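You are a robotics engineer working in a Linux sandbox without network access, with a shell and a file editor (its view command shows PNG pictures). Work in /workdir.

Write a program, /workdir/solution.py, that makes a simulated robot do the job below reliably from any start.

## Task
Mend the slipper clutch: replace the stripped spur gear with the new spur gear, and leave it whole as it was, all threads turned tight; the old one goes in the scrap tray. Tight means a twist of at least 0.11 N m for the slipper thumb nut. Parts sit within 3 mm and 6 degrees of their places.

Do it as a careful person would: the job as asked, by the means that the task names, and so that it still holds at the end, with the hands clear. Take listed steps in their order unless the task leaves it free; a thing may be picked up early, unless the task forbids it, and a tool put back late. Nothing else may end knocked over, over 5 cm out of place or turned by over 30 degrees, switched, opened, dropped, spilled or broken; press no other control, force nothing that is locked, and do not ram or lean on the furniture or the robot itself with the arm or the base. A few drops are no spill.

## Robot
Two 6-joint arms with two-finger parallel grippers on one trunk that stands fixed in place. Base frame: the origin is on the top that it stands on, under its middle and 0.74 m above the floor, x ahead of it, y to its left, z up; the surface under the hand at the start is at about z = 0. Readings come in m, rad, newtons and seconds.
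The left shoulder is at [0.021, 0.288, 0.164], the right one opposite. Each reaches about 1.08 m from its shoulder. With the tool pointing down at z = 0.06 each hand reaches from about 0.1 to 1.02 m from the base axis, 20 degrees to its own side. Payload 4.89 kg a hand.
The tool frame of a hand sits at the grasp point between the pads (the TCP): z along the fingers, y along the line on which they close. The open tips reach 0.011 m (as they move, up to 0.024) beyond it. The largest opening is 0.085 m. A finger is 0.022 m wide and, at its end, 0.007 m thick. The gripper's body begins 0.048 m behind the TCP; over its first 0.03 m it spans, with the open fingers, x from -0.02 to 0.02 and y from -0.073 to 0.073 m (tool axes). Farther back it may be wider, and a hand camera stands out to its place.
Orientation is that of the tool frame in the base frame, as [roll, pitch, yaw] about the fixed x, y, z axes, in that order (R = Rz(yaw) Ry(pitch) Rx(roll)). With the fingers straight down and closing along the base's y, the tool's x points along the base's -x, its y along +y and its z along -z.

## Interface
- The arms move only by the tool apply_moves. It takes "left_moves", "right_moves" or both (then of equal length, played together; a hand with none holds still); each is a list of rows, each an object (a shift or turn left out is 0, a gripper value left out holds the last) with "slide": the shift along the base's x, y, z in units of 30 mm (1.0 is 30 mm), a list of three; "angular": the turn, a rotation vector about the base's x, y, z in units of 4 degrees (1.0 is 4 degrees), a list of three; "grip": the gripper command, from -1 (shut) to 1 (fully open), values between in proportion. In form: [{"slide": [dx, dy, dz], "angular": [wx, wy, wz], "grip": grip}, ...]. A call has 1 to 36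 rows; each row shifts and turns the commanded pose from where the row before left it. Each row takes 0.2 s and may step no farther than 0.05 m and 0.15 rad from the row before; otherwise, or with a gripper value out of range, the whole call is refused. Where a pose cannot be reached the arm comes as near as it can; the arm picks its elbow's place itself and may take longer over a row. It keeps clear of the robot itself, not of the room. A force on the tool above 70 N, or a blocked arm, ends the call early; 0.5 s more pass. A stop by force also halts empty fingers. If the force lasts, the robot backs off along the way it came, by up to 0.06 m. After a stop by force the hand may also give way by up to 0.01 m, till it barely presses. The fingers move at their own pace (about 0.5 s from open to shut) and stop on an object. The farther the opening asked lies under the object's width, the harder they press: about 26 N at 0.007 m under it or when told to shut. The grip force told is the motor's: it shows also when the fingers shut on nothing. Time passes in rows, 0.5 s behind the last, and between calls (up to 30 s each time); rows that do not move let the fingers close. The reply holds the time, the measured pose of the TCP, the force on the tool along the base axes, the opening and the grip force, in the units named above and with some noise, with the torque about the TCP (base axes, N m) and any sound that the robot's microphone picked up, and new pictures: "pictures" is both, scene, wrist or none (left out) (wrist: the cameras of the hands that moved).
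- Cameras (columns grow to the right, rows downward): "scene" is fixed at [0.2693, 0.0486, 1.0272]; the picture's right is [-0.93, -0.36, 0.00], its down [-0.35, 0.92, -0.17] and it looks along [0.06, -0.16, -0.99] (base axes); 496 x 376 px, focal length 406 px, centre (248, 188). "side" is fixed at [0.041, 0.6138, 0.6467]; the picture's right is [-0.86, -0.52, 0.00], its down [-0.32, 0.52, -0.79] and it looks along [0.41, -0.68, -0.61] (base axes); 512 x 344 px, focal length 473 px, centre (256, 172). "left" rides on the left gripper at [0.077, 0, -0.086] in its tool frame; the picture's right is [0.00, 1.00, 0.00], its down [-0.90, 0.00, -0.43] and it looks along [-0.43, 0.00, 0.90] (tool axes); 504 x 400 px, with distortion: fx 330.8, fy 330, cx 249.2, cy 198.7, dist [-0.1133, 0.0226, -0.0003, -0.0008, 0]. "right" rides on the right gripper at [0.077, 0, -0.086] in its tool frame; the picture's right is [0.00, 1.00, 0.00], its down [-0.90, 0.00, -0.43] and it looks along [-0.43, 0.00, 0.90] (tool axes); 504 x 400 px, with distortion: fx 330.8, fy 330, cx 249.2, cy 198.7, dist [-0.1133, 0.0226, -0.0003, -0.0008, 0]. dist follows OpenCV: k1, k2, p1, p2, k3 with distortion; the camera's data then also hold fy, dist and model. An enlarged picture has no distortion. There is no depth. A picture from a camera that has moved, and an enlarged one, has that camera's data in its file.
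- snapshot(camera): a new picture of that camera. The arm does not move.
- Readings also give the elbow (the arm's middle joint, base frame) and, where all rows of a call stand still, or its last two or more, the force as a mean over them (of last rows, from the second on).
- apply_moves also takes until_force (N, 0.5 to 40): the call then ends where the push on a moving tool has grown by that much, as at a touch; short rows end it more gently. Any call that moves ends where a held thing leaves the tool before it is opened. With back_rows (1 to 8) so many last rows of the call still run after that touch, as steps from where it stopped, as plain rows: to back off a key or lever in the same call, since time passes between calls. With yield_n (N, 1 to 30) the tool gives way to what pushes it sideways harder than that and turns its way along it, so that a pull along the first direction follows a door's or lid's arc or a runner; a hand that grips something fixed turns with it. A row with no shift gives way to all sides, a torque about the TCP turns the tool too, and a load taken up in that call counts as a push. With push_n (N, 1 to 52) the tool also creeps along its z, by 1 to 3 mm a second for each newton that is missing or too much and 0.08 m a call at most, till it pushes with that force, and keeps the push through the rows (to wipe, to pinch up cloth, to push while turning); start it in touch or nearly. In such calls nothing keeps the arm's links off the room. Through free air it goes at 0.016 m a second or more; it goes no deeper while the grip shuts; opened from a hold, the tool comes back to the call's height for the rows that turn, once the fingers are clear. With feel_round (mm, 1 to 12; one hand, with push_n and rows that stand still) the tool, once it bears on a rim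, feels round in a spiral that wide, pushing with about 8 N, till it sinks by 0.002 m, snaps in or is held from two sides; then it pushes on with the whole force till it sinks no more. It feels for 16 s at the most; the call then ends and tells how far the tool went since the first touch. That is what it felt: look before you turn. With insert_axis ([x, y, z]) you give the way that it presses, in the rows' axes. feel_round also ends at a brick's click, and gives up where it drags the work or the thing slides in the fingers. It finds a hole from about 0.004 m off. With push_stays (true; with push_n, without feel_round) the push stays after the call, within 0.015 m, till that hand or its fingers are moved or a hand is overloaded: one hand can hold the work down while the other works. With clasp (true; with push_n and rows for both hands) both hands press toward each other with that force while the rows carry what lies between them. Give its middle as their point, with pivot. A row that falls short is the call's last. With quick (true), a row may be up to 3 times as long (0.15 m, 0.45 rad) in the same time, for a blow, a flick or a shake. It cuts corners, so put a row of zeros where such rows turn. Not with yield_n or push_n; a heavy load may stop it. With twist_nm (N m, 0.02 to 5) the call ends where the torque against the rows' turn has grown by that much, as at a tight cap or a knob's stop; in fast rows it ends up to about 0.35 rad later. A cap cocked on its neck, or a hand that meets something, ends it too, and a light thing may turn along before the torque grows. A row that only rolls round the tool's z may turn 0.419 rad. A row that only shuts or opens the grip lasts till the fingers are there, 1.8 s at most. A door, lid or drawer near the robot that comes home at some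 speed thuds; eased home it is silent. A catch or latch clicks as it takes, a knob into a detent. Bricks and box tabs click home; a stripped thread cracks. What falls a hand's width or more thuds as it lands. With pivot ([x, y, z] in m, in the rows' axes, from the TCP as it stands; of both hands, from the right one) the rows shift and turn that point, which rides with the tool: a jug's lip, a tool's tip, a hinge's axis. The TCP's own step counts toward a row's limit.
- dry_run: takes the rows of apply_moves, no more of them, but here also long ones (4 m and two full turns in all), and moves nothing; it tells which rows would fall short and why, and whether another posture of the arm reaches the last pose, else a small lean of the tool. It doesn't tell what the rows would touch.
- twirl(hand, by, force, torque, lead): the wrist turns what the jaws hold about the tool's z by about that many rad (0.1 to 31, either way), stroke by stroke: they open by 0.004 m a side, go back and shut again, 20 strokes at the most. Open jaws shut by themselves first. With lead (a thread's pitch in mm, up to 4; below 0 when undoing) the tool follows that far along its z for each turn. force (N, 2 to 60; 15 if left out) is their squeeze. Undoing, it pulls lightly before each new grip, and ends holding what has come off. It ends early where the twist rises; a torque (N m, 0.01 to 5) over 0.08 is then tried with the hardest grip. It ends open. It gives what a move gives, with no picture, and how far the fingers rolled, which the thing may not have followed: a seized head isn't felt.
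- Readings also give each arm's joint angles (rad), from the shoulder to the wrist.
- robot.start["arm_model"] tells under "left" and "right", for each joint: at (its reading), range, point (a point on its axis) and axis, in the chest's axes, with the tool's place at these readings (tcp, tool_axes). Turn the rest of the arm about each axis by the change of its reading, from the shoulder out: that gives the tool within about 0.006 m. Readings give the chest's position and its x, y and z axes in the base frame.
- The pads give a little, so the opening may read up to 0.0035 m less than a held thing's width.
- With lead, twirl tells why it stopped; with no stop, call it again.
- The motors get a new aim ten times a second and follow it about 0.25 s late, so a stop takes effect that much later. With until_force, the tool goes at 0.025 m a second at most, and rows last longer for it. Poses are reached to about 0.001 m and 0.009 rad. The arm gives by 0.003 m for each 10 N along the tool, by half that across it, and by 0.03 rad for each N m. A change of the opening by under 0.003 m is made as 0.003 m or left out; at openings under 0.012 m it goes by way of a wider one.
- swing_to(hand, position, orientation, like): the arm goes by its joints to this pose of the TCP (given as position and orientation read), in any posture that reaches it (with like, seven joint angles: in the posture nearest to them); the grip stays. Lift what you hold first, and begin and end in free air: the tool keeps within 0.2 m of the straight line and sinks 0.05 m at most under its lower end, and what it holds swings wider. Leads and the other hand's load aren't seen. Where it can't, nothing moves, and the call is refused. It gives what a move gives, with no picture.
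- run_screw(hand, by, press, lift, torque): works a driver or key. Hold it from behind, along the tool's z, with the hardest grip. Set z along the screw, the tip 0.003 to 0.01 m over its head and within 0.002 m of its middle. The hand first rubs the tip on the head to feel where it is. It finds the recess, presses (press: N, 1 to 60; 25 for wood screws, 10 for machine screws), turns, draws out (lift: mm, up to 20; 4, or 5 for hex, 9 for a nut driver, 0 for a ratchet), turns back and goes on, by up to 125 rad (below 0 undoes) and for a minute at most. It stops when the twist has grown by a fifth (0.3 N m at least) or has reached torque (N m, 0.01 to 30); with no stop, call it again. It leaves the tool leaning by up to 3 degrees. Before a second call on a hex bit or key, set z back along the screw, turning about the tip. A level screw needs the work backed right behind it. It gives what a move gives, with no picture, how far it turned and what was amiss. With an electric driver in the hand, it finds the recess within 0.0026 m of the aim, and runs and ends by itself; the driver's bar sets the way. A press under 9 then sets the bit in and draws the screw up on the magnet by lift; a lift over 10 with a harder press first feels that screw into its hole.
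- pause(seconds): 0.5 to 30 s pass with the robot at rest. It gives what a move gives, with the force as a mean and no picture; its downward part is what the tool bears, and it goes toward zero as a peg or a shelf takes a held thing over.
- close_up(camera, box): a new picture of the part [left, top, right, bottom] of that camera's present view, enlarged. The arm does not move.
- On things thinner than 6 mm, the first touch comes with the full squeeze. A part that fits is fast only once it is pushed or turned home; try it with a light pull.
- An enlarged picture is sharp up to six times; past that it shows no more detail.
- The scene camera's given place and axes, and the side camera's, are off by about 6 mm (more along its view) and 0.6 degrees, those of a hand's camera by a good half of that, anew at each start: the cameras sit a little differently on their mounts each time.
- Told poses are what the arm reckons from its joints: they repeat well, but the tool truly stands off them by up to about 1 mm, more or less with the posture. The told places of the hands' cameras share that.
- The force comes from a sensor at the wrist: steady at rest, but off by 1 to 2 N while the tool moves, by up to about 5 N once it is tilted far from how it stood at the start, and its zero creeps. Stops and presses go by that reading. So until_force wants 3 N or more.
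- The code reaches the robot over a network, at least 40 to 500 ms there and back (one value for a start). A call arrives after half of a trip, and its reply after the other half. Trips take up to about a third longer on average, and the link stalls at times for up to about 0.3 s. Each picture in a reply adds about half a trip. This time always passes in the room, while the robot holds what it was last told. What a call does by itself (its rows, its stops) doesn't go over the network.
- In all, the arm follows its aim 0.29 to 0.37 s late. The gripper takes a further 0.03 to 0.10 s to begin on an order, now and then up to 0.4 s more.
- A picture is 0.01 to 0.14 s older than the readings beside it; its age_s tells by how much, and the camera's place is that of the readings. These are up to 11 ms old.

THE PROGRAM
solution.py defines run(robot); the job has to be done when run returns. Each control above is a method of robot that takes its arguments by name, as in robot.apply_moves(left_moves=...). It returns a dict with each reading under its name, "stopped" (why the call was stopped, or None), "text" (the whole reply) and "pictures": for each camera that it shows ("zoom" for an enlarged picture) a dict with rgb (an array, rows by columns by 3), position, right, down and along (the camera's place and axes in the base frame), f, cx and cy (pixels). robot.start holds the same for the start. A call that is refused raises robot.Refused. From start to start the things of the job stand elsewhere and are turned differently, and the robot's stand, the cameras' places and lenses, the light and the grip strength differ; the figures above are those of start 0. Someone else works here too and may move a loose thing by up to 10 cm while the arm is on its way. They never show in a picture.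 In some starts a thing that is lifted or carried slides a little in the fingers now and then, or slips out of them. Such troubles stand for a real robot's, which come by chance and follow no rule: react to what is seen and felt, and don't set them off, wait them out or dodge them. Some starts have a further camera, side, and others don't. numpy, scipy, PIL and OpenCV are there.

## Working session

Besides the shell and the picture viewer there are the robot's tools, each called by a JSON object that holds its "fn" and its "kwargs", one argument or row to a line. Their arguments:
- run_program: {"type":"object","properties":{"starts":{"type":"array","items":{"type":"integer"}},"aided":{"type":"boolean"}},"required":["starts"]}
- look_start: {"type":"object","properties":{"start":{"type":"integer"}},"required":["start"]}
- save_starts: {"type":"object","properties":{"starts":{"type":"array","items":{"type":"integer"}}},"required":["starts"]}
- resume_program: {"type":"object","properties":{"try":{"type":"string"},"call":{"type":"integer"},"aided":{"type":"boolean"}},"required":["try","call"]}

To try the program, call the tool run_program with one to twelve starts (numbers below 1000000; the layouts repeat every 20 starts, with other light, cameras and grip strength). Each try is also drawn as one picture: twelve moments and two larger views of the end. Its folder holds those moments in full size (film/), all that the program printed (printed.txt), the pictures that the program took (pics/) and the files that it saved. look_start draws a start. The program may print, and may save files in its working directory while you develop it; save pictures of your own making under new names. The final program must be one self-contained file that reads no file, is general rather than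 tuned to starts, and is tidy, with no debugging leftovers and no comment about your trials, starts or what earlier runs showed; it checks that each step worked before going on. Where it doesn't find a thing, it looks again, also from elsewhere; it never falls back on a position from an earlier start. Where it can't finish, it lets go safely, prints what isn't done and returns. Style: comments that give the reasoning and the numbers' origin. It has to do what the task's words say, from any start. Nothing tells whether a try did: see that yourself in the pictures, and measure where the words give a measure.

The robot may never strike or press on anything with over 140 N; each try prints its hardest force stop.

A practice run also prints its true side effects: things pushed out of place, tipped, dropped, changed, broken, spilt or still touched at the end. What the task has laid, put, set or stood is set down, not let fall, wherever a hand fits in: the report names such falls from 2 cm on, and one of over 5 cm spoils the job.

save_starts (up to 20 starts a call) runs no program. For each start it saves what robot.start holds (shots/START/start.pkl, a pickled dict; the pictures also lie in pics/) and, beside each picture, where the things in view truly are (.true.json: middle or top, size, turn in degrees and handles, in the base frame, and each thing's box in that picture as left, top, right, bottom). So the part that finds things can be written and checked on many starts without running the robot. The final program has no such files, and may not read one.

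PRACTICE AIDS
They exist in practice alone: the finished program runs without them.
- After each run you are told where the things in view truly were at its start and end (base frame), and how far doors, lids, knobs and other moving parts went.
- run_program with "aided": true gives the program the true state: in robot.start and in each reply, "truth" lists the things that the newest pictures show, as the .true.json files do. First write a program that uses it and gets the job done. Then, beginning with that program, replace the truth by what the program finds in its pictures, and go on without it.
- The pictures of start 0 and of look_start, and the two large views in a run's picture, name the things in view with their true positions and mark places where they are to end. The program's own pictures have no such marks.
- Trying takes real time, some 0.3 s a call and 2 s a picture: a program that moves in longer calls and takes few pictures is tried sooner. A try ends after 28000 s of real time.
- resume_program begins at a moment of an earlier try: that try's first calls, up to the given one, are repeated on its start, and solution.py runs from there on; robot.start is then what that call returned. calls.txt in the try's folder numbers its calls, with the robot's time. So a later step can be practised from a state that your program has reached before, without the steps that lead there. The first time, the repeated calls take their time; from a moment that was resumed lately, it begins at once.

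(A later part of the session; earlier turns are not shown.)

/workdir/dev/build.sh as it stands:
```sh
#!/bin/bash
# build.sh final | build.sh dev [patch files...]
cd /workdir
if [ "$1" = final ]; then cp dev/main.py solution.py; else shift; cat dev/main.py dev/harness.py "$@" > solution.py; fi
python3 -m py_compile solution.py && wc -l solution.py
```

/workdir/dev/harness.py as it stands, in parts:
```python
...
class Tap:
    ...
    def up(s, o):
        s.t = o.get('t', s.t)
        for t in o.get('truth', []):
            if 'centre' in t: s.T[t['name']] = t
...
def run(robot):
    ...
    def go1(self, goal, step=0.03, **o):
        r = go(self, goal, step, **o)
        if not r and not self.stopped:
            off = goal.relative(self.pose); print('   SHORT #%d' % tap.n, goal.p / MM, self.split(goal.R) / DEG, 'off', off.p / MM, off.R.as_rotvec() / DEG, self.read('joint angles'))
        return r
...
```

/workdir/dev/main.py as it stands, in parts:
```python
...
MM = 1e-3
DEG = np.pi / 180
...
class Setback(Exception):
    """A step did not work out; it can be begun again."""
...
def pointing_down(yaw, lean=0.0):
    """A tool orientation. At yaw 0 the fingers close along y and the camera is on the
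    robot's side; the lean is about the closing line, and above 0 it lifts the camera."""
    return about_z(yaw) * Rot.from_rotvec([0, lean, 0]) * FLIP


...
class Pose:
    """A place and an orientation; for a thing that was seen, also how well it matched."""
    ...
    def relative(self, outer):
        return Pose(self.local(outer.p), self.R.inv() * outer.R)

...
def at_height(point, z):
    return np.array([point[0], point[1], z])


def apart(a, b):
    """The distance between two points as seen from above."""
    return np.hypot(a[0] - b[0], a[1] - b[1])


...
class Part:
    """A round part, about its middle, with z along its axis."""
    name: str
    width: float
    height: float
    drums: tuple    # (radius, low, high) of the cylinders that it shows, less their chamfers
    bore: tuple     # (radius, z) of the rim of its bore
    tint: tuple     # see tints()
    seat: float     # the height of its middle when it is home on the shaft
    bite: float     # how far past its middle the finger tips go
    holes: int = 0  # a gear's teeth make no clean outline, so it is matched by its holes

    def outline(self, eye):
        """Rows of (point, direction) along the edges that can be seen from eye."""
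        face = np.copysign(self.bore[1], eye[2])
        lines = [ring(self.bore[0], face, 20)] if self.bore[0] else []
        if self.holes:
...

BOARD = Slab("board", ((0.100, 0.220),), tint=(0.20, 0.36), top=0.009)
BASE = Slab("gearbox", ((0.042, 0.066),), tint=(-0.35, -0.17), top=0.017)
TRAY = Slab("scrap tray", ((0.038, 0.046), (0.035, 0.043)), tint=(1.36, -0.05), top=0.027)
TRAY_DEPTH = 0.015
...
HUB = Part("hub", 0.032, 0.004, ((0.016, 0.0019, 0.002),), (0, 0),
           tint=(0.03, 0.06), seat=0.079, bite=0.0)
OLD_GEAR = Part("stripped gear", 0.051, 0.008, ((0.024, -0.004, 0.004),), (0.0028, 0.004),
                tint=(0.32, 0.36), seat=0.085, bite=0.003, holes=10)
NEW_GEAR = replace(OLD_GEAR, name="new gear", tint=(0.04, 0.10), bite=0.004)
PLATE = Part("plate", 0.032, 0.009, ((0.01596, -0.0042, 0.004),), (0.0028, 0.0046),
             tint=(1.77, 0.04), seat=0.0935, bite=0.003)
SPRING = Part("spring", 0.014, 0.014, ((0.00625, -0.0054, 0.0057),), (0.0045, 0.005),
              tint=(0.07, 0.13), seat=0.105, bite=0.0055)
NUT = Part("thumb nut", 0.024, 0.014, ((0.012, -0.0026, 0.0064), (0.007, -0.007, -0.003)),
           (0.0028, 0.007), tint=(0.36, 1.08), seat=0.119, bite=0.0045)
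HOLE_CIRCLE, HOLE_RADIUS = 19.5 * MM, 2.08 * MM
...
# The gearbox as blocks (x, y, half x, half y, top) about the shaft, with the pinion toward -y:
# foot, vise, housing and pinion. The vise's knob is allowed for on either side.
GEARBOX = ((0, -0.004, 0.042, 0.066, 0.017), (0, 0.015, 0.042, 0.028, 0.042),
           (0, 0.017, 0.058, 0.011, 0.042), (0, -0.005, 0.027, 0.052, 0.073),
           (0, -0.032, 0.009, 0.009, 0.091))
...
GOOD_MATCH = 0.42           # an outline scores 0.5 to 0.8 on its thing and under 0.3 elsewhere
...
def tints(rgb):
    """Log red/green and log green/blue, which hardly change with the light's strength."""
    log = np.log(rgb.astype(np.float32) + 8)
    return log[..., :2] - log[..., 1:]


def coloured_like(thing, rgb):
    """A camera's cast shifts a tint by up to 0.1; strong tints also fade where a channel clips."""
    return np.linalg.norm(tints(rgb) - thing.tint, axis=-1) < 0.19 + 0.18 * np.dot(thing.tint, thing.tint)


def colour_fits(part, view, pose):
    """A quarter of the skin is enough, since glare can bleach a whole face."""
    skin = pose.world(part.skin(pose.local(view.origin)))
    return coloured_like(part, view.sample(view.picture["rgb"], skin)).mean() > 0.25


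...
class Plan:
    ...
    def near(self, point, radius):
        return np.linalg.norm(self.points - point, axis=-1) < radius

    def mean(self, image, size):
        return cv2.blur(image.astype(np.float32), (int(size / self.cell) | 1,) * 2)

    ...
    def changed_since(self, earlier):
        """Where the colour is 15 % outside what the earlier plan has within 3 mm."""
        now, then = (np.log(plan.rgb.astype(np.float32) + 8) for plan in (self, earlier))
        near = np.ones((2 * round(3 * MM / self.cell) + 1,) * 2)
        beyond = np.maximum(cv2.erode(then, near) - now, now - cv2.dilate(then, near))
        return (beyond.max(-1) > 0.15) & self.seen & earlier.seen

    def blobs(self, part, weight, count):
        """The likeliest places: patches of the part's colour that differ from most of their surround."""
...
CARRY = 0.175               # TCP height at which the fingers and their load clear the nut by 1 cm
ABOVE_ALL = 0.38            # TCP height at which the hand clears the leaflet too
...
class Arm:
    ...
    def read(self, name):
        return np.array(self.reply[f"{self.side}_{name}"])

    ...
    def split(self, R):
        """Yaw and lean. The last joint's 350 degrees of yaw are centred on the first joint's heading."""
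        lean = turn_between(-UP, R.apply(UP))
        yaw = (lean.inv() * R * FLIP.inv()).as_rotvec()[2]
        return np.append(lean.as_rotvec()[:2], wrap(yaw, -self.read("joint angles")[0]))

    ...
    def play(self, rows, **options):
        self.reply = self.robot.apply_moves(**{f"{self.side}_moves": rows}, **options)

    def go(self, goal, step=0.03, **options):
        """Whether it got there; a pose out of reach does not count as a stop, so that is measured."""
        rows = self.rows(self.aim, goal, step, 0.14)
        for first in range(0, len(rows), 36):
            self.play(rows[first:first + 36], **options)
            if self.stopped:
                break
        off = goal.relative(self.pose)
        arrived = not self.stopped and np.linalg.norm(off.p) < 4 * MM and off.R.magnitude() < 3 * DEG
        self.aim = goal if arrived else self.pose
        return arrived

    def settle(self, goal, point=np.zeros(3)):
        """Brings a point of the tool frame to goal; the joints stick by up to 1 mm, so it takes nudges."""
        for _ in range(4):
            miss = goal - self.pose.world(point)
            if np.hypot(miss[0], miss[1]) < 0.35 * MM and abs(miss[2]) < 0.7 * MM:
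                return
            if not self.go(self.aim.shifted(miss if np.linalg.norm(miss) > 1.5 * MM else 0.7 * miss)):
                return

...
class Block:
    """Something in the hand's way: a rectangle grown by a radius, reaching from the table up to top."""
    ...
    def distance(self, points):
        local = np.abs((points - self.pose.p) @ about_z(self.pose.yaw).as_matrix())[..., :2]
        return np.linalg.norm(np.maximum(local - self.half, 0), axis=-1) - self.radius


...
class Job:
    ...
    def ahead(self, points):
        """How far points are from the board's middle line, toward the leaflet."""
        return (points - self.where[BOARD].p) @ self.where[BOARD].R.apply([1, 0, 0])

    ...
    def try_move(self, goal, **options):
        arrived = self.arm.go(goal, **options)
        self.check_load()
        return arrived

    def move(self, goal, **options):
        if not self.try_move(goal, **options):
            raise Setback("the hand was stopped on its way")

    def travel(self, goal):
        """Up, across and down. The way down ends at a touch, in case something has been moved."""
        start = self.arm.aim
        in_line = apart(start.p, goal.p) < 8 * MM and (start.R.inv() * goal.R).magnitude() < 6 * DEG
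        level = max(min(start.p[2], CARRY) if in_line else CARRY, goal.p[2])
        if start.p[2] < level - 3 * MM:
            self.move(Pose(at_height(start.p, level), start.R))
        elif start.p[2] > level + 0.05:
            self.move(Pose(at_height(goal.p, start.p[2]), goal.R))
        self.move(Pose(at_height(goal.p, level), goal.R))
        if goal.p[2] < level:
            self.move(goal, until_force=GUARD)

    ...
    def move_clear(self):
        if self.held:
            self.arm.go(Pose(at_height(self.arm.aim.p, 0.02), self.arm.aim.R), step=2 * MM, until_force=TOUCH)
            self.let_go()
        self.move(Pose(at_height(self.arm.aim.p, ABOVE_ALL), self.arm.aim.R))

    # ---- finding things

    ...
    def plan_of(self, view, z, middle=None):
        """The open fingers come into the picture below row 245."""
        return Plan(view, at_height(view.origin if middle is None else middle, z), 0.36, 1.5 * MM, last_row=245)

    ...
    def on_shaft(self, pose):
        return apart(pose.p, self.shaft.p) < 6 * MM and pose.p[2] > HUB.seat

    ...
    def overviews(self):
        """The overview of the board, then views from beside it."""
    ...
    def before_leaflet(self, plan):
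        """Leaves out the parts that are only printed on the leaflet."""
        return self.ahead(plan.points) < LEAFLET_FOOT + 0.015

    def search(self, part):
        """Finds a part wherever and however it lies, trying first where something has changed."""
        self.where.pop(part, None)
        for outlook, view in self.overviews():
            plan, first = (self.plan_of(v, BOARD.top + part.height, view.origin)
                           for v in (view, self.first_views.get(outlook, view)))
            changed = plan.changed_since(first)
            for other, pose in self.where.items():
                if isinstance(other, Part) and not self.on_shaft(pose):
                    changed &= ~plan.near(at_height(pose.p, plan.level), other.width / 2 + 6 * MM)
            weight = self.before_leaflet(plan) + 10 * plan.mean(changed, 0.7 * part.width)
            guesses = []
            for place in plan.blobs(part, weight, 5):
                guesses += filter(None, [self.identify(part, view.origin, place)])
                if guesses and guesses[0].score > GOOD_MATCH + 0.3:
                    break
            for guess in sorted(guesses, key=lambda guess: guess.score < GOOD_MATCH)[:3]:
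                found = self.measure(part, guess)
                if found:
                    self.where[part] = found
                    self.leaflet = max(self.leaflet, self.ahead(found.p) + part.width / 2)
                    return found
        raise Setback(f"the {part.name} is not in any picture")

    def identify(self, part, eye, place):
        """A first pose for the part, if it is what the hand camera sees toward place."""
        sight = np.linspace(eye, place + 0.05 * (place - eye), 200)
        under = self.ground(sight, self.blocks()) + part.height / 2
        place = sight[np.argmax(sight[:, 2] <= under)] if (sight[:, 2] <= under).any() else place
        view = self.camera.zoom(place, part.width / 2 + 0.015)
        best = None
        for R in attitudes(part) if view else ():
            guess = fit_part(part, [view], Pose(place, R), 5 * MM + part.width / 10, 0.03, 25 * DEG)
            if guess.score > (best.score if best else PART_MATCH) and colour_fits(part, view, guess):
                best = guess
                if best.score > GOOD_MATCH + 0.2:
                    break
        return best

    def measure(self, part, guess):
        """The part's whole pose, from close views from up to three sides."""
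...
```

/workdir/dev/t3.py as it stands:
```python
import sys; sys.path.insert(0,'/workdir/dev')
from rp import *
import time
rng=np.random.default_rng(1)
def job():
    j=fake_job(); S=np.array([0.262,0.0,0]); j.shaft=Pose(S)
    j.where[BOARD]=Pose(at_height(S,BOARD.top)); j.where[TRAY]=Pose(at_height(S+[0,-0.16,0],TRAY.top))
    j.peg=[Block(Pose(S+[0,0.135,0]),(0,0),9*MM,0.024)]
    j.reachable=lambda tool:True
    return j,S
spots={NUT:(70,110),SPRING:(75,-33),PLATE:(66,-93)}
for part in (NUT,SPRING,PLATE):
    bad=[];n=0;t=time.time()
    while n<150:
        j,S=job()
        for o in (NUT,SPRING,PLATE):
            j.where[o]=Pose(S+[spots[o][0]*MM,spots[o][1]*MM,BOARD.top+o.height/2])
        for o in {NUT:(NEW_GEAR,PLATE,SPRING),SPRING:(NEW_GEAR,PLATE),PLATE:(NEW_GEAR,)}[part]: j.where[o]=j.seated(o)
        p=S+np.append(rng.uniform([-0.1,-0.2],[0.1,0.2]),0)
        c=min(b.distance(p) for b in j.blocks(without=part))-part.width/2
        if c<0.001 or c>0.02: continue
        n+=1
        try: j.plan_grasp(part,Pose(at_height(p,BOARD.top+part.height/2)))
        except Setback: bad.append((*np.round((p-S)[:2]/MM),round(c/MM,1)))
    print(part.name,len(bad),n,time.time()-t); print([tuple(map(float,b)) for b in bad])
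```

View /workdir/dev/v.png

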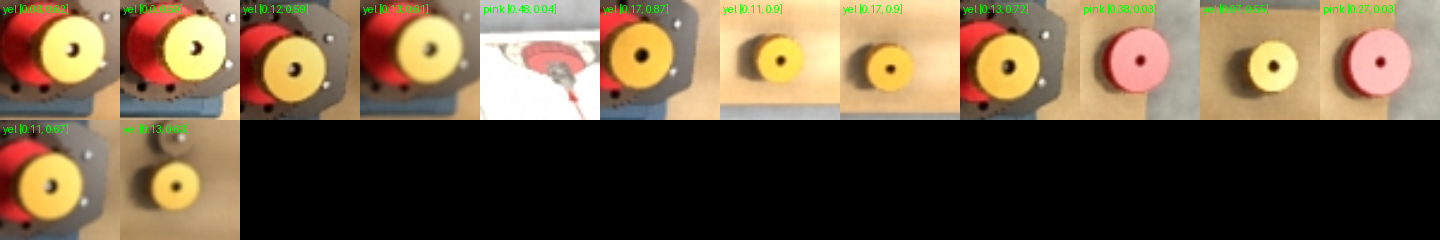

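```bash
cd /workdir/runs && for s in 39 131 144; do echo == $s; grep -v colour 024_start$s/out.txt | grep -B5 -A4 "stopped on its way" | cut -c1-230; done; echo == 116;  grep -v colour 024_start116/out.txt | sed -n '/MOVED spring/,$p' | head -20| cut -c1-230; grep -B6 -A3 "stopped on its way" 017_start38/out.txt 018_start46/out.txt | cut -c1-230
```

```text
== 39
  see #196 t=504 new gear -> [ 0.3 -0.2 85. ] tilt 0 yaw -18 sc 0.66 | err [-0.  -0.4  0. ] tilt 0
  plan_grasp #197 t=504 plate -> [ 65.1 -92.5  33.5] tilt 180 yaw 90 sc 0.00 0.0460
  see #202 t=515 plate -> [ 65.3 -92.3  13.5] tilt 0 yaw 0 sc 0.85 | err [ 0.  -0.5 -0.5] tilt 0
  see #204 t=519 plate -> [ 65.2 -92.2  13.5] tilt 0 yaw 0 sc 0.81 | err [-0.1 -0.4 -0.5] tilt 0
   apply_moves #213 t=548  [0.2981, 0.0767, 0.0342] [-0.9, 0.2, 0.4] [0.01, -0.15, 0.0] stopped in row 5 (left hand): the force on the tool changed by as much 
fitting the plate: the hand was stopped on its way
  see #219 t=561 new gear -> [ 0. -0. 85.] tilt 0 yaw 18 sc 0.70 | err [-0.3 -0.2  0. ] tilt 0
  see #221 t=564 plate -> [ -0.6  -1.2 131. ] tilt 1 yaw 0 sc 0.76 | err [ 0.1 -0.4 -1. ] tilt 1
  see #229 t=581 plate -> [ 0.2 -0.5 93.5] tilt 0 yaw 0 sc 0.78 | err [-0.1 -0.7 -0.5] tilt 0
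  plan_grasp #230 t=581 spring -> [ 75.1 -33.2  34.3] tilt 180 yaw -180 sc 0.00 0.0280
== 131
  see #192 t=468 new gear -> [ 0.3 -0.3 85. ] tilt 0 yaw -18 sc 0.68 | err [ 0.8 -0.6  0. ] tilt 0
  plan_grasp #193 t=468 plate -> [ 66.7 185.5  33.5] tilt 180 yaw 90 sc 0.00 0.0460
  see #198 t=478 plate -> [ 66.7 185.6  13.5] tilt 0 yaw 0 sc 0.83 | err [ 0.2  0.3 -0.5] tilt 0
  see #200 t=482 plate -> [ 66.5 185.3  13.5] tilt 0 yaw 0 sc 0.81 | err [ 0.  -0.  -0.5] tilt 0
   apply_moves #206 t=504  [0.2849, 0.2382, 0.0336] [-0.1, -0.9, -0.3] [0.13, -0.04, 0.01] stopped in row 5 (left hand): the force on the tool changed by as much 
fitting the plate: the hand was stopped on its way
  see #212 t=515 new gear -> [ 0.2 -0.3 85. ] tilt 0 yaw 18 sc 0.69 | err [ 0.7 -0.6  0. ] tilt 0
  see #214 t=517 plate -> [  0.1  -0.7 130.8] tilt 1 yaw 0 sc 0.72 | err [-0.2 -1.3 -1.2] tilt 0
   apply_moves #217 t=529  [0.3122, 0.0811, 0.1134] [-0.6, -0.9, 0.8] [0.12, -0.04, 0.01] stopped in row 3 (left hand): it sank and bears again, or is held from 
  see #221 t=533 plate -> [ 0.2  0.1 93.5] tilt 0 yaw 0 sc 0.77 | err [-0.1 -0.5 -0.5] tilt 0
== 144
  see #272 t=607 plate -> [-0.8  0.3 93.5] tilt 0 yaw 0 sc 0.71 | err [-0.5  1.4 -0.5] tilt 0
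  plan_grasp #273 t=607 spring -> [ 73.7 -34.6  34.3] tilt 180 yaw -180 sc 0.00 0.0280
  see #278 t=618 spring -> [ 73.9 -34.3  16. ] tilt 0 yaw 0 sc 0.85 | err [0.2 0.8 0. ] tilt 0
  see #280 t=622 spring -> [ 73.8 -34.3  16. ] tilt 0 yaw 0 sc 0.72 | err [0.1 0.9 0. ] tilt 0
   apply_moves #291 t=646  [0.2076, -0.0985, 0.0445] [0.1, 0.3, 1.2] [-0.05, 0.0, 0.0] stopped in row 5 (left hand): the force on the tool changed by as much 
fitting the spring: the hand was stopped on its way
  see #297 t=657 plate -> [-0.9  0.1 93.5] tilt 0 yaw 0 sc 0.72 | err [-0.6  1.3 -0.5] tilt 0
  see #299 t=659 spring -> [  0.6   0.9 133.9] tilt 0 yaw -90 sc 0.67 | err [-0.   1.2 -0.1] tilt 0
  see #308 t=674 spring -> [ -0.6   0.6 105. ] tilt 0 yaw 0 sc 0.73 | err [-0.2  0.9  0. ] tilt 0
  plan_grasp #309 t=674 thumb nut -> [ 70.1 110.   35.3] tilt 180 yaw 90 sc 0.00 0.0380
== 116
MOVED spring to [56. -5.] clear 4 rise 32 floor 9 call 249
  plan_grasp #250 t=595 spring -> [ 74.4 -35.6  34.3] tilt 180 yaw 180 sc 0.00 0.0280
  see #255 t=609 spring -> None
fitting the spring: the spring is not where it should be
  identify #261 t=616 spring -> [58.4 -7.4  7.4] tilt 11 yaw 0 sc 0.75 | err [ 3.5 -1.8 -8.6] tilt 0
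  measure #272 t=628 spring -> [55.1 -6.1 16. ] tilt 0 yaw -0 sc 0.48 | err [ 0.1 -0.5  0. ] tilt 0
fitting the spring: the fingers cannot get at the spring
  identify #278 t=646 spring -> [59.6 -7.2  2.3] tilt 13 yaw 0 sc 0.74 | err [  4.7  -1.6 -13.7] tilt 0
  measure #289 t=659 spring -> [55.8 -7.4 15.9] tilt 18 yaw 62 sc 0.47 | err [ 0.8 -1.8 -0.1] tilt 0
fitting the spring: the fingers cannot get at the spring
  identify #295 t=675 spring -> [58.3 -7.5  7.1] tilt 11 yaw 0 sc 0.76 | err [ 3.3 -1.9 -8.9] tilt 0
  measure #306 t=688 spring -> [55.6 -5.8 16. ] tilt 0 yaw -0 sc 0.48 | err [ 0.6 -0.2  0. ] tilt 0
fitting the spring: the fingers cannot get at the spring
  identify #312 t=706 spring -> [58.2 -7.3  7.2] tilt 10 yaw 0 sc 0.73 | err [ 3.2 -1.7 -8.8] tilt 0
  measure #323 t=719 spring -> [55.5 -5.8 16. ] tilt 0 yaw 0 sc 0.54 | err [ 0.5 -0.2  0. ] tilt 0
fitting the spring: the fingers cannot get at the spring
  identify #329 t=737 spring -> [57.8 -7.2  9.3] tilt 11 yaw 0 sc 0.74 | err [ 2.8 -1.6 -6.7] tilt 0
  measure #340 t=750 spring -> [55.1 -5.9 16. ] tilt 0 yaw -0 sc 0.51 | err [ 0.2 -0.3  0. ] tilt 0
fitting the spring: the fingers cannot get at the spring
  identify #346 t=768 spring -> [56.8 -7.3  8.8] tilt 1 yaw -0 sc 0.70 | err [ 1.8 -1.8 -7.2] tilt 0
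017_start38/out.txt-  see #190 t=469 new gear -> [ 0.5 -0.1 85. ] tilt 0 yaw -18 sc 0.65 | err [-0. -0.  0.] tilt 0
017_start38/out.txt-  see #192 t=470 plate -> [  0.5  -0.4 128. ] tilt 0 yaw 0 sc 0.78 | err [ 0.5 -1.5 -2. ] tilt 0
017_start38/out.txt-  see #200 t=486 plate -> [-0.   0.5 93.5] tilt 0 yaw 0 sc 0.69 | err [ 0.9 -0.5 -0.5] tilt 0
017_start38/out.txt-  plan_grasp #201 t=486 spring -> [75.1 94.8 34.3] tilt 180 yaw 135 sc 0.00 0.0280
017_start38/out.txt-  see #206 t=496 spring -> [75.5 94.8 16. ] tilt 0 yaw 0 sc 0.91 | err [ 0.5 -0.3  0. ] tilt 0
017_start38/out.txt-  see #208 t=499 spring -> [75.  95.2 16. ] tilt 0 yaw 0 sc 0.78 | err [-0.1  0.2  0. ] tilt 0
017_start38/out.txt:fitting the spring: the hand was stopped on its way
017_start38/out.txt-  see #220 t=520 plate -> [-0.1  0.8 93.5] tilt 0 yaw 0 sc 0.72 | err [ 0.9 -0.2 -0.5] tilt 0
017_start38/out.txt-  see #222 t=522 spring -> [  0.1   0.9 134.2] tilt 0 yaw -44 sc 0.72 | err [-0.   0.7  0.2] tilt 0
017_start38/out.txt-  see #227 t=533 spring -> [ -0.3  -0.5 105. ] tilt 0 yaw 0 sc 0.83 | err [0.6 0.3 0. ] tilt 0
--
018_start46/out.txt-  identify #682 t=1222 spring -> [-16.   20.5  97.4] tilt 101 yaw 168 sc 0.44 | err [-153.1   54.4   90.4] tilt 90
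018_start46/out.txt-  identify #683 t=1222 spring -> [  7.7 -22.9  91. ] tilt 73 yaw 96 sc 0.34 | err [-129.4   11.    84. ] tilt 90
018_start46/out.txt-  identify #684 t=1222 spring -> [-20.5  -4.   85.3] tilt 87 yaw 3 sc 0.55 | err [-157.6   29.9   78.3] tilt 90
018_start46/out.txt-  measure #695 t=1240 spring -> None
018_start46/out.txt-  measure #705 t=1257 spring -> None
018_start46/out.txt-  identify #709 t=1269 spring -> [-49.7  10.5  32.9] tilt 87 yaw 88 sc 0.57 | err [-186.8   44.4   25.9] tilt 90
018_start46/out.txt:fitting the spring: the hand was stopped on its way
018_start46/out.txt-  identify #721 t=1285 spring -> [-52.   10.5  20.5] tilt 88 yaw 88 sc 0.51 | err [-189.1   44.4   13.5] tilt 90
018_start46/out.txt-  identify #722 t=1285 spring -> [-19.1  20.5  65.8] tilt 91 yaw -179 sc 0.50 | err [-156.2   54.4   58.8] tilt 90
018_start46/out.txt-  identify #723 t=1285 spring -> [ 9.8 20.  65.4] tilt 86 yaw 83 sc 0.31 | err [-127.3   53.9   58.4] tilt 90
```

```bash
cd /workdir/runs && sed -n 205,222p 017_start38/calls.txt | cut -c1-250; grep -B3 -A2 "stopped on its way" 017_start39/out.txt 018_start41/out.txt 018_start42/out.txt | cut -c1-200
```

```text
205 495.7 s apply_moves
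206 495.8 s close_up
207 499.2 s apply_moves
208 499.3 s close_up
209 500.5 s apply_moves
210 501.5 s apply_moves
211 502.5 s apply_moves
212 503.7 s apply_moves
213 511.7 s apply_moves
214 514.7 s apply_moves
215 515.7 s apply_moves
216 516.7 s apply_moves
217 516.9 s dry_run
218 518.1 s apply_moves
219 520.0 s apply_moves
220 520.2 s close_up
221 521.8 s apply_moves
222 521.9 s close_up
017_start39/out.txt-  plan_grasp #209 t=530 spring -> [ 74.9 -34.4  34.3] tilt 180 yaw 180 sc 0.00 0.0280
017_start39/out.txt-  see #214 t=542 spring -> [ 74.6 -34.4  16. ] tilt 0 yaw 0 sc 0.87 | err [ 0.3 -0.3  0. ] tilt 0
017_start39/out.txt-  see #216 t=546 spring -> [ 74.6 -34.1  16. ] tilt 0 yaw 0 sc 0.77 | err [0.3 0.1 0. ] tilt 0
017_start39/out.txt:fitting the spring: the hand was stopped on its way
017_start39/out.txt-  see #232 t=574 plate -> [-0.3  0.3 93.5] tilt 0 yaw 0 sc 0.73 | err [-0.6 -0.5 -0.5] tilt 0
017_start39/out.txt-  see #234 t=576 spring -> [ -0.8   0.6 134.7] tilt 0 yaw -90 sc 0.72 | err [-0.5  0.1  0.7] tilt 0
--
018_start41/out.txt-  plan_grasp #241 t=555 spring -> [ 75.8 -36.2  34.3] tilt 180 yaw 180 sc 0.00 0.0280
018_start41/out.txt-  see #246 t=566 spring -> [ 75.8 -36.1  16. ] tilt 0 yaw 0 sc 0.83 | err [ 0.6 -0.1  0. ] tilt 0
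018_start41/out.txt-  see #248 t=570 spring -> [ 75.4 -36.1  16. ] tilt 0 yaw 0 sc 0.72 | err [0.3 0.  0. ] tilt 0
018_start41/out.txt:fitting the spring: the hand was stopped on its way
018_start41/out.txt-DROP spring at [ 11.  -5. 213.] call 259
018_start41/out.txt-   apply_moves #260 t=594  [0.2231, -0.0228, 0.2127] [0.6, -0.2, 0.5] [0.01, 0.1, -0.01] None ['heard: thud']
--
018_start42/out.txt-  see #195 t=507 new gear -> [-0.6 70.4 22.4] tilt 22 yaw -11 sc 0.78 | err [0.8 0.1 0.4] tilt 158
018_start42/out.txt-  see #197 t=511 new gear -> [-0.6 70.8 22.4] tilt 22 yaw -11 sc 0.76 | err [0.7 0.6 0.4] tilt 158
018_start42/out.txt-   apply_moves #199 t=518  [0.3124, 0.1581, 0.0822] [1.8, 1.1, 3.0] [-0.14, 0.09, 0.03] stopped in row 17 (left hand): the force on the tool changed by as muc 
018_start42/out.txt:fitting the new gear: the hand was stopped on its way
018_start42/out.txt-  see #205 t=528 hub -> [ 0.  -0.2 79. ] tilt 0 yaw 0 sc 0.71
018_start42/out.txt-  see #207 t=530 new gear -> [  0.3  -1.1 130.7] tilt 7 yaw -19 sc 0.73 | err [0.7 0.5 0.7] tilt 174
```

```bash
cd /workdir && cat > solution.py <<'EOF'
def run(robot):
    print(robot.start['text'])
    print(robot.apply_moves(left_moves=[{}])['text'])
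EOF
```

```text
(no output)
```

{"fn": "resume_program", "kwargs": {
  "try": "017_start38",
  "call": 214
}}

```text
start 38: the program ran to its end; ended at 516 s after 1 calls; force stops 0; side effects: spur spring is still touched; picture: runs/025_start38/film.png
truly, at the start (base frame, m): new spur gear middle [0.312, 0.067, 0.02], turned -90.0 degrees; slipper plate middle [0.312, -0.068, 0.093], turned -90.0 degrees; slipper thumb nut middle [0.312, -0.068, 0.119], turned -90.0 degrees; stripped spur gear middle [0.312, -0.068, 0.085], turned -90.0 degrees; scrap tray top [0.312, -0.228, 0.013], turned -90.0 degrees; leaflet middle [0.592, -0.091, 0.133], turned -97.0 degrees; clamped gearbox middle [0.304, -0.072, 0.065], turned -90.0 degrees
truly, at the end (base frame, m): new spur gear middle [0.313, -0.068, 0.085], turned -90.0 degrees; slipper plate middle [0.312, -0.067, 0.094], turned -90.0 degrees; slipper spring middle [0.388, 0.027, 0.153], turned -31.0 degrees; slipper thumb nut middle [0.243, 0.04, 0.016], turned 90.0 degrees; stripped spur gear middle [0.309, -0.227, 0.016], turned 0.0 degrees; scrap tray top [0.312, -0.227, 0.013], turned -90.0 degrees; clamped gearbox middle [0.304, -0.072, 0.065], turned -90.0 degrees; repair board middle [0.312, -0.068, 0.012], turned -90.0 degrees; leaflet middle [0.592, -0.091, 0.133], turned -97.0 degrees; scrap tray middle [0.312, -0.227, 0.018], turned -90.0 degrees
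t: 514.7
left_position: [0.3882, 0.027, 0.1709]
left_orientation: [3.14, 0.002, 2.354]
left_contact_force: [-0.4, 0.5, -0.6]
left_ft_torque: [-0.09, -0.04, 0.02]
left_opening: 0.0132
left_gripper_force: 28.5
left_joint angles: [0.611, 0.101, 0.0, 1.93, 2.033, 1.573, -0.176]
left_elbow: [0.0912, 0.39, 0.587]
right_position: [0.4701, -0.2802, 0.5203]
right_orientation: [3.142, 0.0, -3.142]
right_contact_force: [0.6, -0.3, -0.4]
right_ft_torque: [0.02, 0.04, 0.01]
right_opening: 0.0851
right_gripper_force: 0.1
right_joint angles: [0.014, -0.091, 0.0, 1.199, 1.108, 1.571, 0.014]
right_elbow: [0.021, -0.414, 0.587]
left joints allow a turn about the tool's z of: [2.793, -3.142]
chest position: [0.0001, -0.0003, 0.1639]
chest axes: [[1.0, 0.0, 0.0], [0.0, 1.0, 0.0], [0.0, 0.0, 1.0]]
t: 515.7
left_position: [0.388, 0.027, 0.1708]
left_orientation: [3.14, 0.002, 2.354]
left_contact_force: [-0.4, 0.8, -0.7]
left_mean force: [-0.39, 0.68, -0.72]
left_ft_torque: [-0.12, -0.04, 0.02]
left_opening: 0.0132
left_gripper_force: 28.5
left_joint angles: [0.611, 0.101, 0.0, 1.93, 2.033, 1.573, -0.176]
left_elbow: [0.0912, 0.39, 0.587]
right_position: [0.4701, -0.2802, 0.5203]
right_orientation: [3.142, 0.0, -3.142]
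right_contact_force: [0.7, -0.5, -0.4]
right_mean force: [0.72, -0.45, -0.46]
right_ft_torque: [0.06, 0.07, -0.01]
right_opening: 0.0851
right_gripper_force: 0.0
right_joint angles: [0.014, -0.091, 0.0, 1.199, 1.108, 1.571, 0.014]
right_elbow: [0.021, -0.414, 0.587]
left joints allow a turn about the tool's z of: [2.793, -3.142]
chest position: [0.0001, -0.0003, 0.1639]
chest axes: [[1.0, 0.0, 0.0], [0.0, 1.0, 0.0], [0.0, 0.0, 1.0]]
```

```bash
cd /workdir && python3 - <<'EOF'
s=open('dev/main.py').read()
def rep(a,b,n=1):
    global s
    assert s.count(a)==n,(a,s.count(a))
    s=s.replace(a,b)
rep('''    tint: tuple     # see tints()
''','''    colours: tuple  # its tints (see there); for a shiny part also those to which glare bleaches it
''')
rep('''    tint: tuple
    top: float''','''    colours: tuple
    top: float''')
rep('tint=(0.20, 0.36)','colours=((0.20, 0.36),)')
rep('tint=(-0.35, -0.17)','colours=((-0.35, -0.17),)')
rep('tint=(1.36, -0.05)','colours=((1.36, -0.05),)')
rep('tint=(0.03, 0.06)','colours=((0.03, 0.06),)')
rep('tint=(0.32, 0.36)','colours=((0.32, 0.36),)')
rep('tint=(0.04, 0.10)','colours=((0.04, 0.10),)')
rep('tint=(1.77, 0.04)','colours=((1.77, 0.04), (0.8, 0.05), (0.42, 0.04))')
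rep('tint=(0.07, 0.13)','colours=((0.07, 0.13),)')
rep('tint=(0.36, 1.08)','colours=((0.36, 1.08), (0.08, 0.76))')
rep('''    return np.linalg.norm(tints(rgb) - thing.tint, axis=-1) < 0.19 + 0.18 * np.dot(thing.tint, thing.tint)
''','''    seen = tints(rgb)
    return np.any([np.linalg.norm(seen - tint, axis=-1) < 0.19 + 0.18 * np.dot(tint, tint)
                   for tint in thing.colours], axis=0)
''')
rep('''    """A quarter of the skin is enough, since glare can bleach a whole face."""
''','''    """A quarter of the skin is enough, since glare can turn a whole face white."""
''')
rep('''# foot, vise, housing and pinion. The vise's knob is allowed for on either side.
''','''# foot, vise, the vise's knob, housing and pinion.
''')
rep('(0, 0.017, 0.058, 0.011, 0.042)','(-0.05, 0.017, 0.008, 0.011, 0.042)')
old=s[s.index('    def go(self, goal, step=0.03, **options):'):s.index('    def settle(self')]
rep(old,'''    def go(self, goal, step=0.03, **options):
        """Whether it got there. A move can fall short without a stop, so that is measured and made up."""
        for _ in range(2):
            rows = self.rows(self.aim, goal, step, 0.14)
            for first in range(0, len(rows), 36):
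                self.play(rows[first:first + 36], **options)
                if self.stopped:
                    self.aim = self.pose
                    return False
            off = goal.relative(self.pose)
            if np.linalg.norm(off.p) < 3 * MM and off.R.magnitude() < 3 * DEG:
                self.aim = goal
                return True
            self.aim = self.pose
        return False

''')
rep('''        if start.p[2] < level - 3 * MM:
            self.move(Pose(at_height(start.p, level), start.R))
        elif start.p[2] > level + 0.05:
            self.move(Pose(at_height(goal.p, start.p[2]), goal.R))
''','''        if start.p[2] < min(level, CARRY) - 3 * MM:
            self.move(Pose(at_height(start.p, min(level, CARRY)), start.R))
        elif start.p[2] > level + 0.05:
            self.try_move(Pose(at_height(goal.p, start.p[2]), goal.R))  # may be out of reach, and need not be met
''')
rep('''        self.move(Pose(at_height(self.arm.aim.p, ABOVE_ALL), self.arm.aim.R))

    # ---- finding''','''        self.travel(Pose(at_height(self.arm.aim.p, ABOVE_ALL), pointing_down(self.arm.split(self.arm.aim.R)[2])))

    # ---- finding''')
old=s[s.index('    def search(self, part):'):s.index('    def identify(self')]
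rep(old,'''    def search(self, part):
        """Finds a part wherever and however it lies. A weak match counts only if no outlook shows a better."""
        self.where.pop(part, None)
        finds = []
        for guess in self.guesses(part):
            if all(apart(guess.p, found.p) > 0.01 for found in finds):
                finds += filter(None, [self.measure(part, guess)])
            if finds and finds[-1].score > GOOD_MATCH + 0.05:
                break
        if not finds:
            raise Setback(f"the {part.name} is not in any picture")
        found = self.where[part] = max(finds, key=lambda found: found.score)
        self.leaflet = max(self.leaflet, self.ahead(found.p) + part.width / 2)
        return found

    def guesses(self, part):
        """Rough poses of what may be the part, from one outlook after another."""
        for outlook, view in self.overviews():
            plan, first = (self.plan_of(v, BOARD.top + part.height, view.origin)
                           for v in (view, self.first_views.get(outlook, view)))
            likely, changed = self.before_leaflet(plan), plan.changed_since(first)
            for other, pose in self.where.items():
                if other is TRAY:  # which is as red as the plate
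                    likely &= Block(pose, TRAY.rims[0], 0.01, 0).distance(plan.points) > 0
                elif isinstance(other, Part) and not self.on_shaft(pose):
                    changed &= ~plan.near(at_height(pose.p, plan.level), other.width / 2 + 6 * MM)
            guesses = []
            for place in plan.blobs(part, likely + 10 * plan.mean(changed, 0.7 * part.width), 5):
                guesses += filter(None, [self.identify(part, view.origin, place)])
                if guesses and guesses[0].score > GOOD_MATCH + 0.3:
                    break
            yield from sorted(guesses, key=lambda guess: guess.score < GOOD_MATCH)[:3]

''')
open('dev/main.py','w').write(s)
h=open('dev/harness.py').read()
h=h.replace('''        if not r and not self.stopped:
''','''        if not self.stopped and (not r or np.linalg.norm(goal.relative(self.pose).p) > 1.8 * MM):
''')
open('dev/harness.py','w').write(h)
EOF
grep -n "\.tint\b" dev/main.py; python3 dev/t3.py; dev/build.sh dev dev/p_move.py
```

```text
thumb nut 0 150 12.385123252868652
[]
spring 2 150 26.952195405960083
[(-54.0, -12.0, 5.3), (-56.0, -10.0, 6.8)]
plate 1 150 14.983986377716064
[(75.0, 0.0, 10.3)]
1430 solution.py
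```

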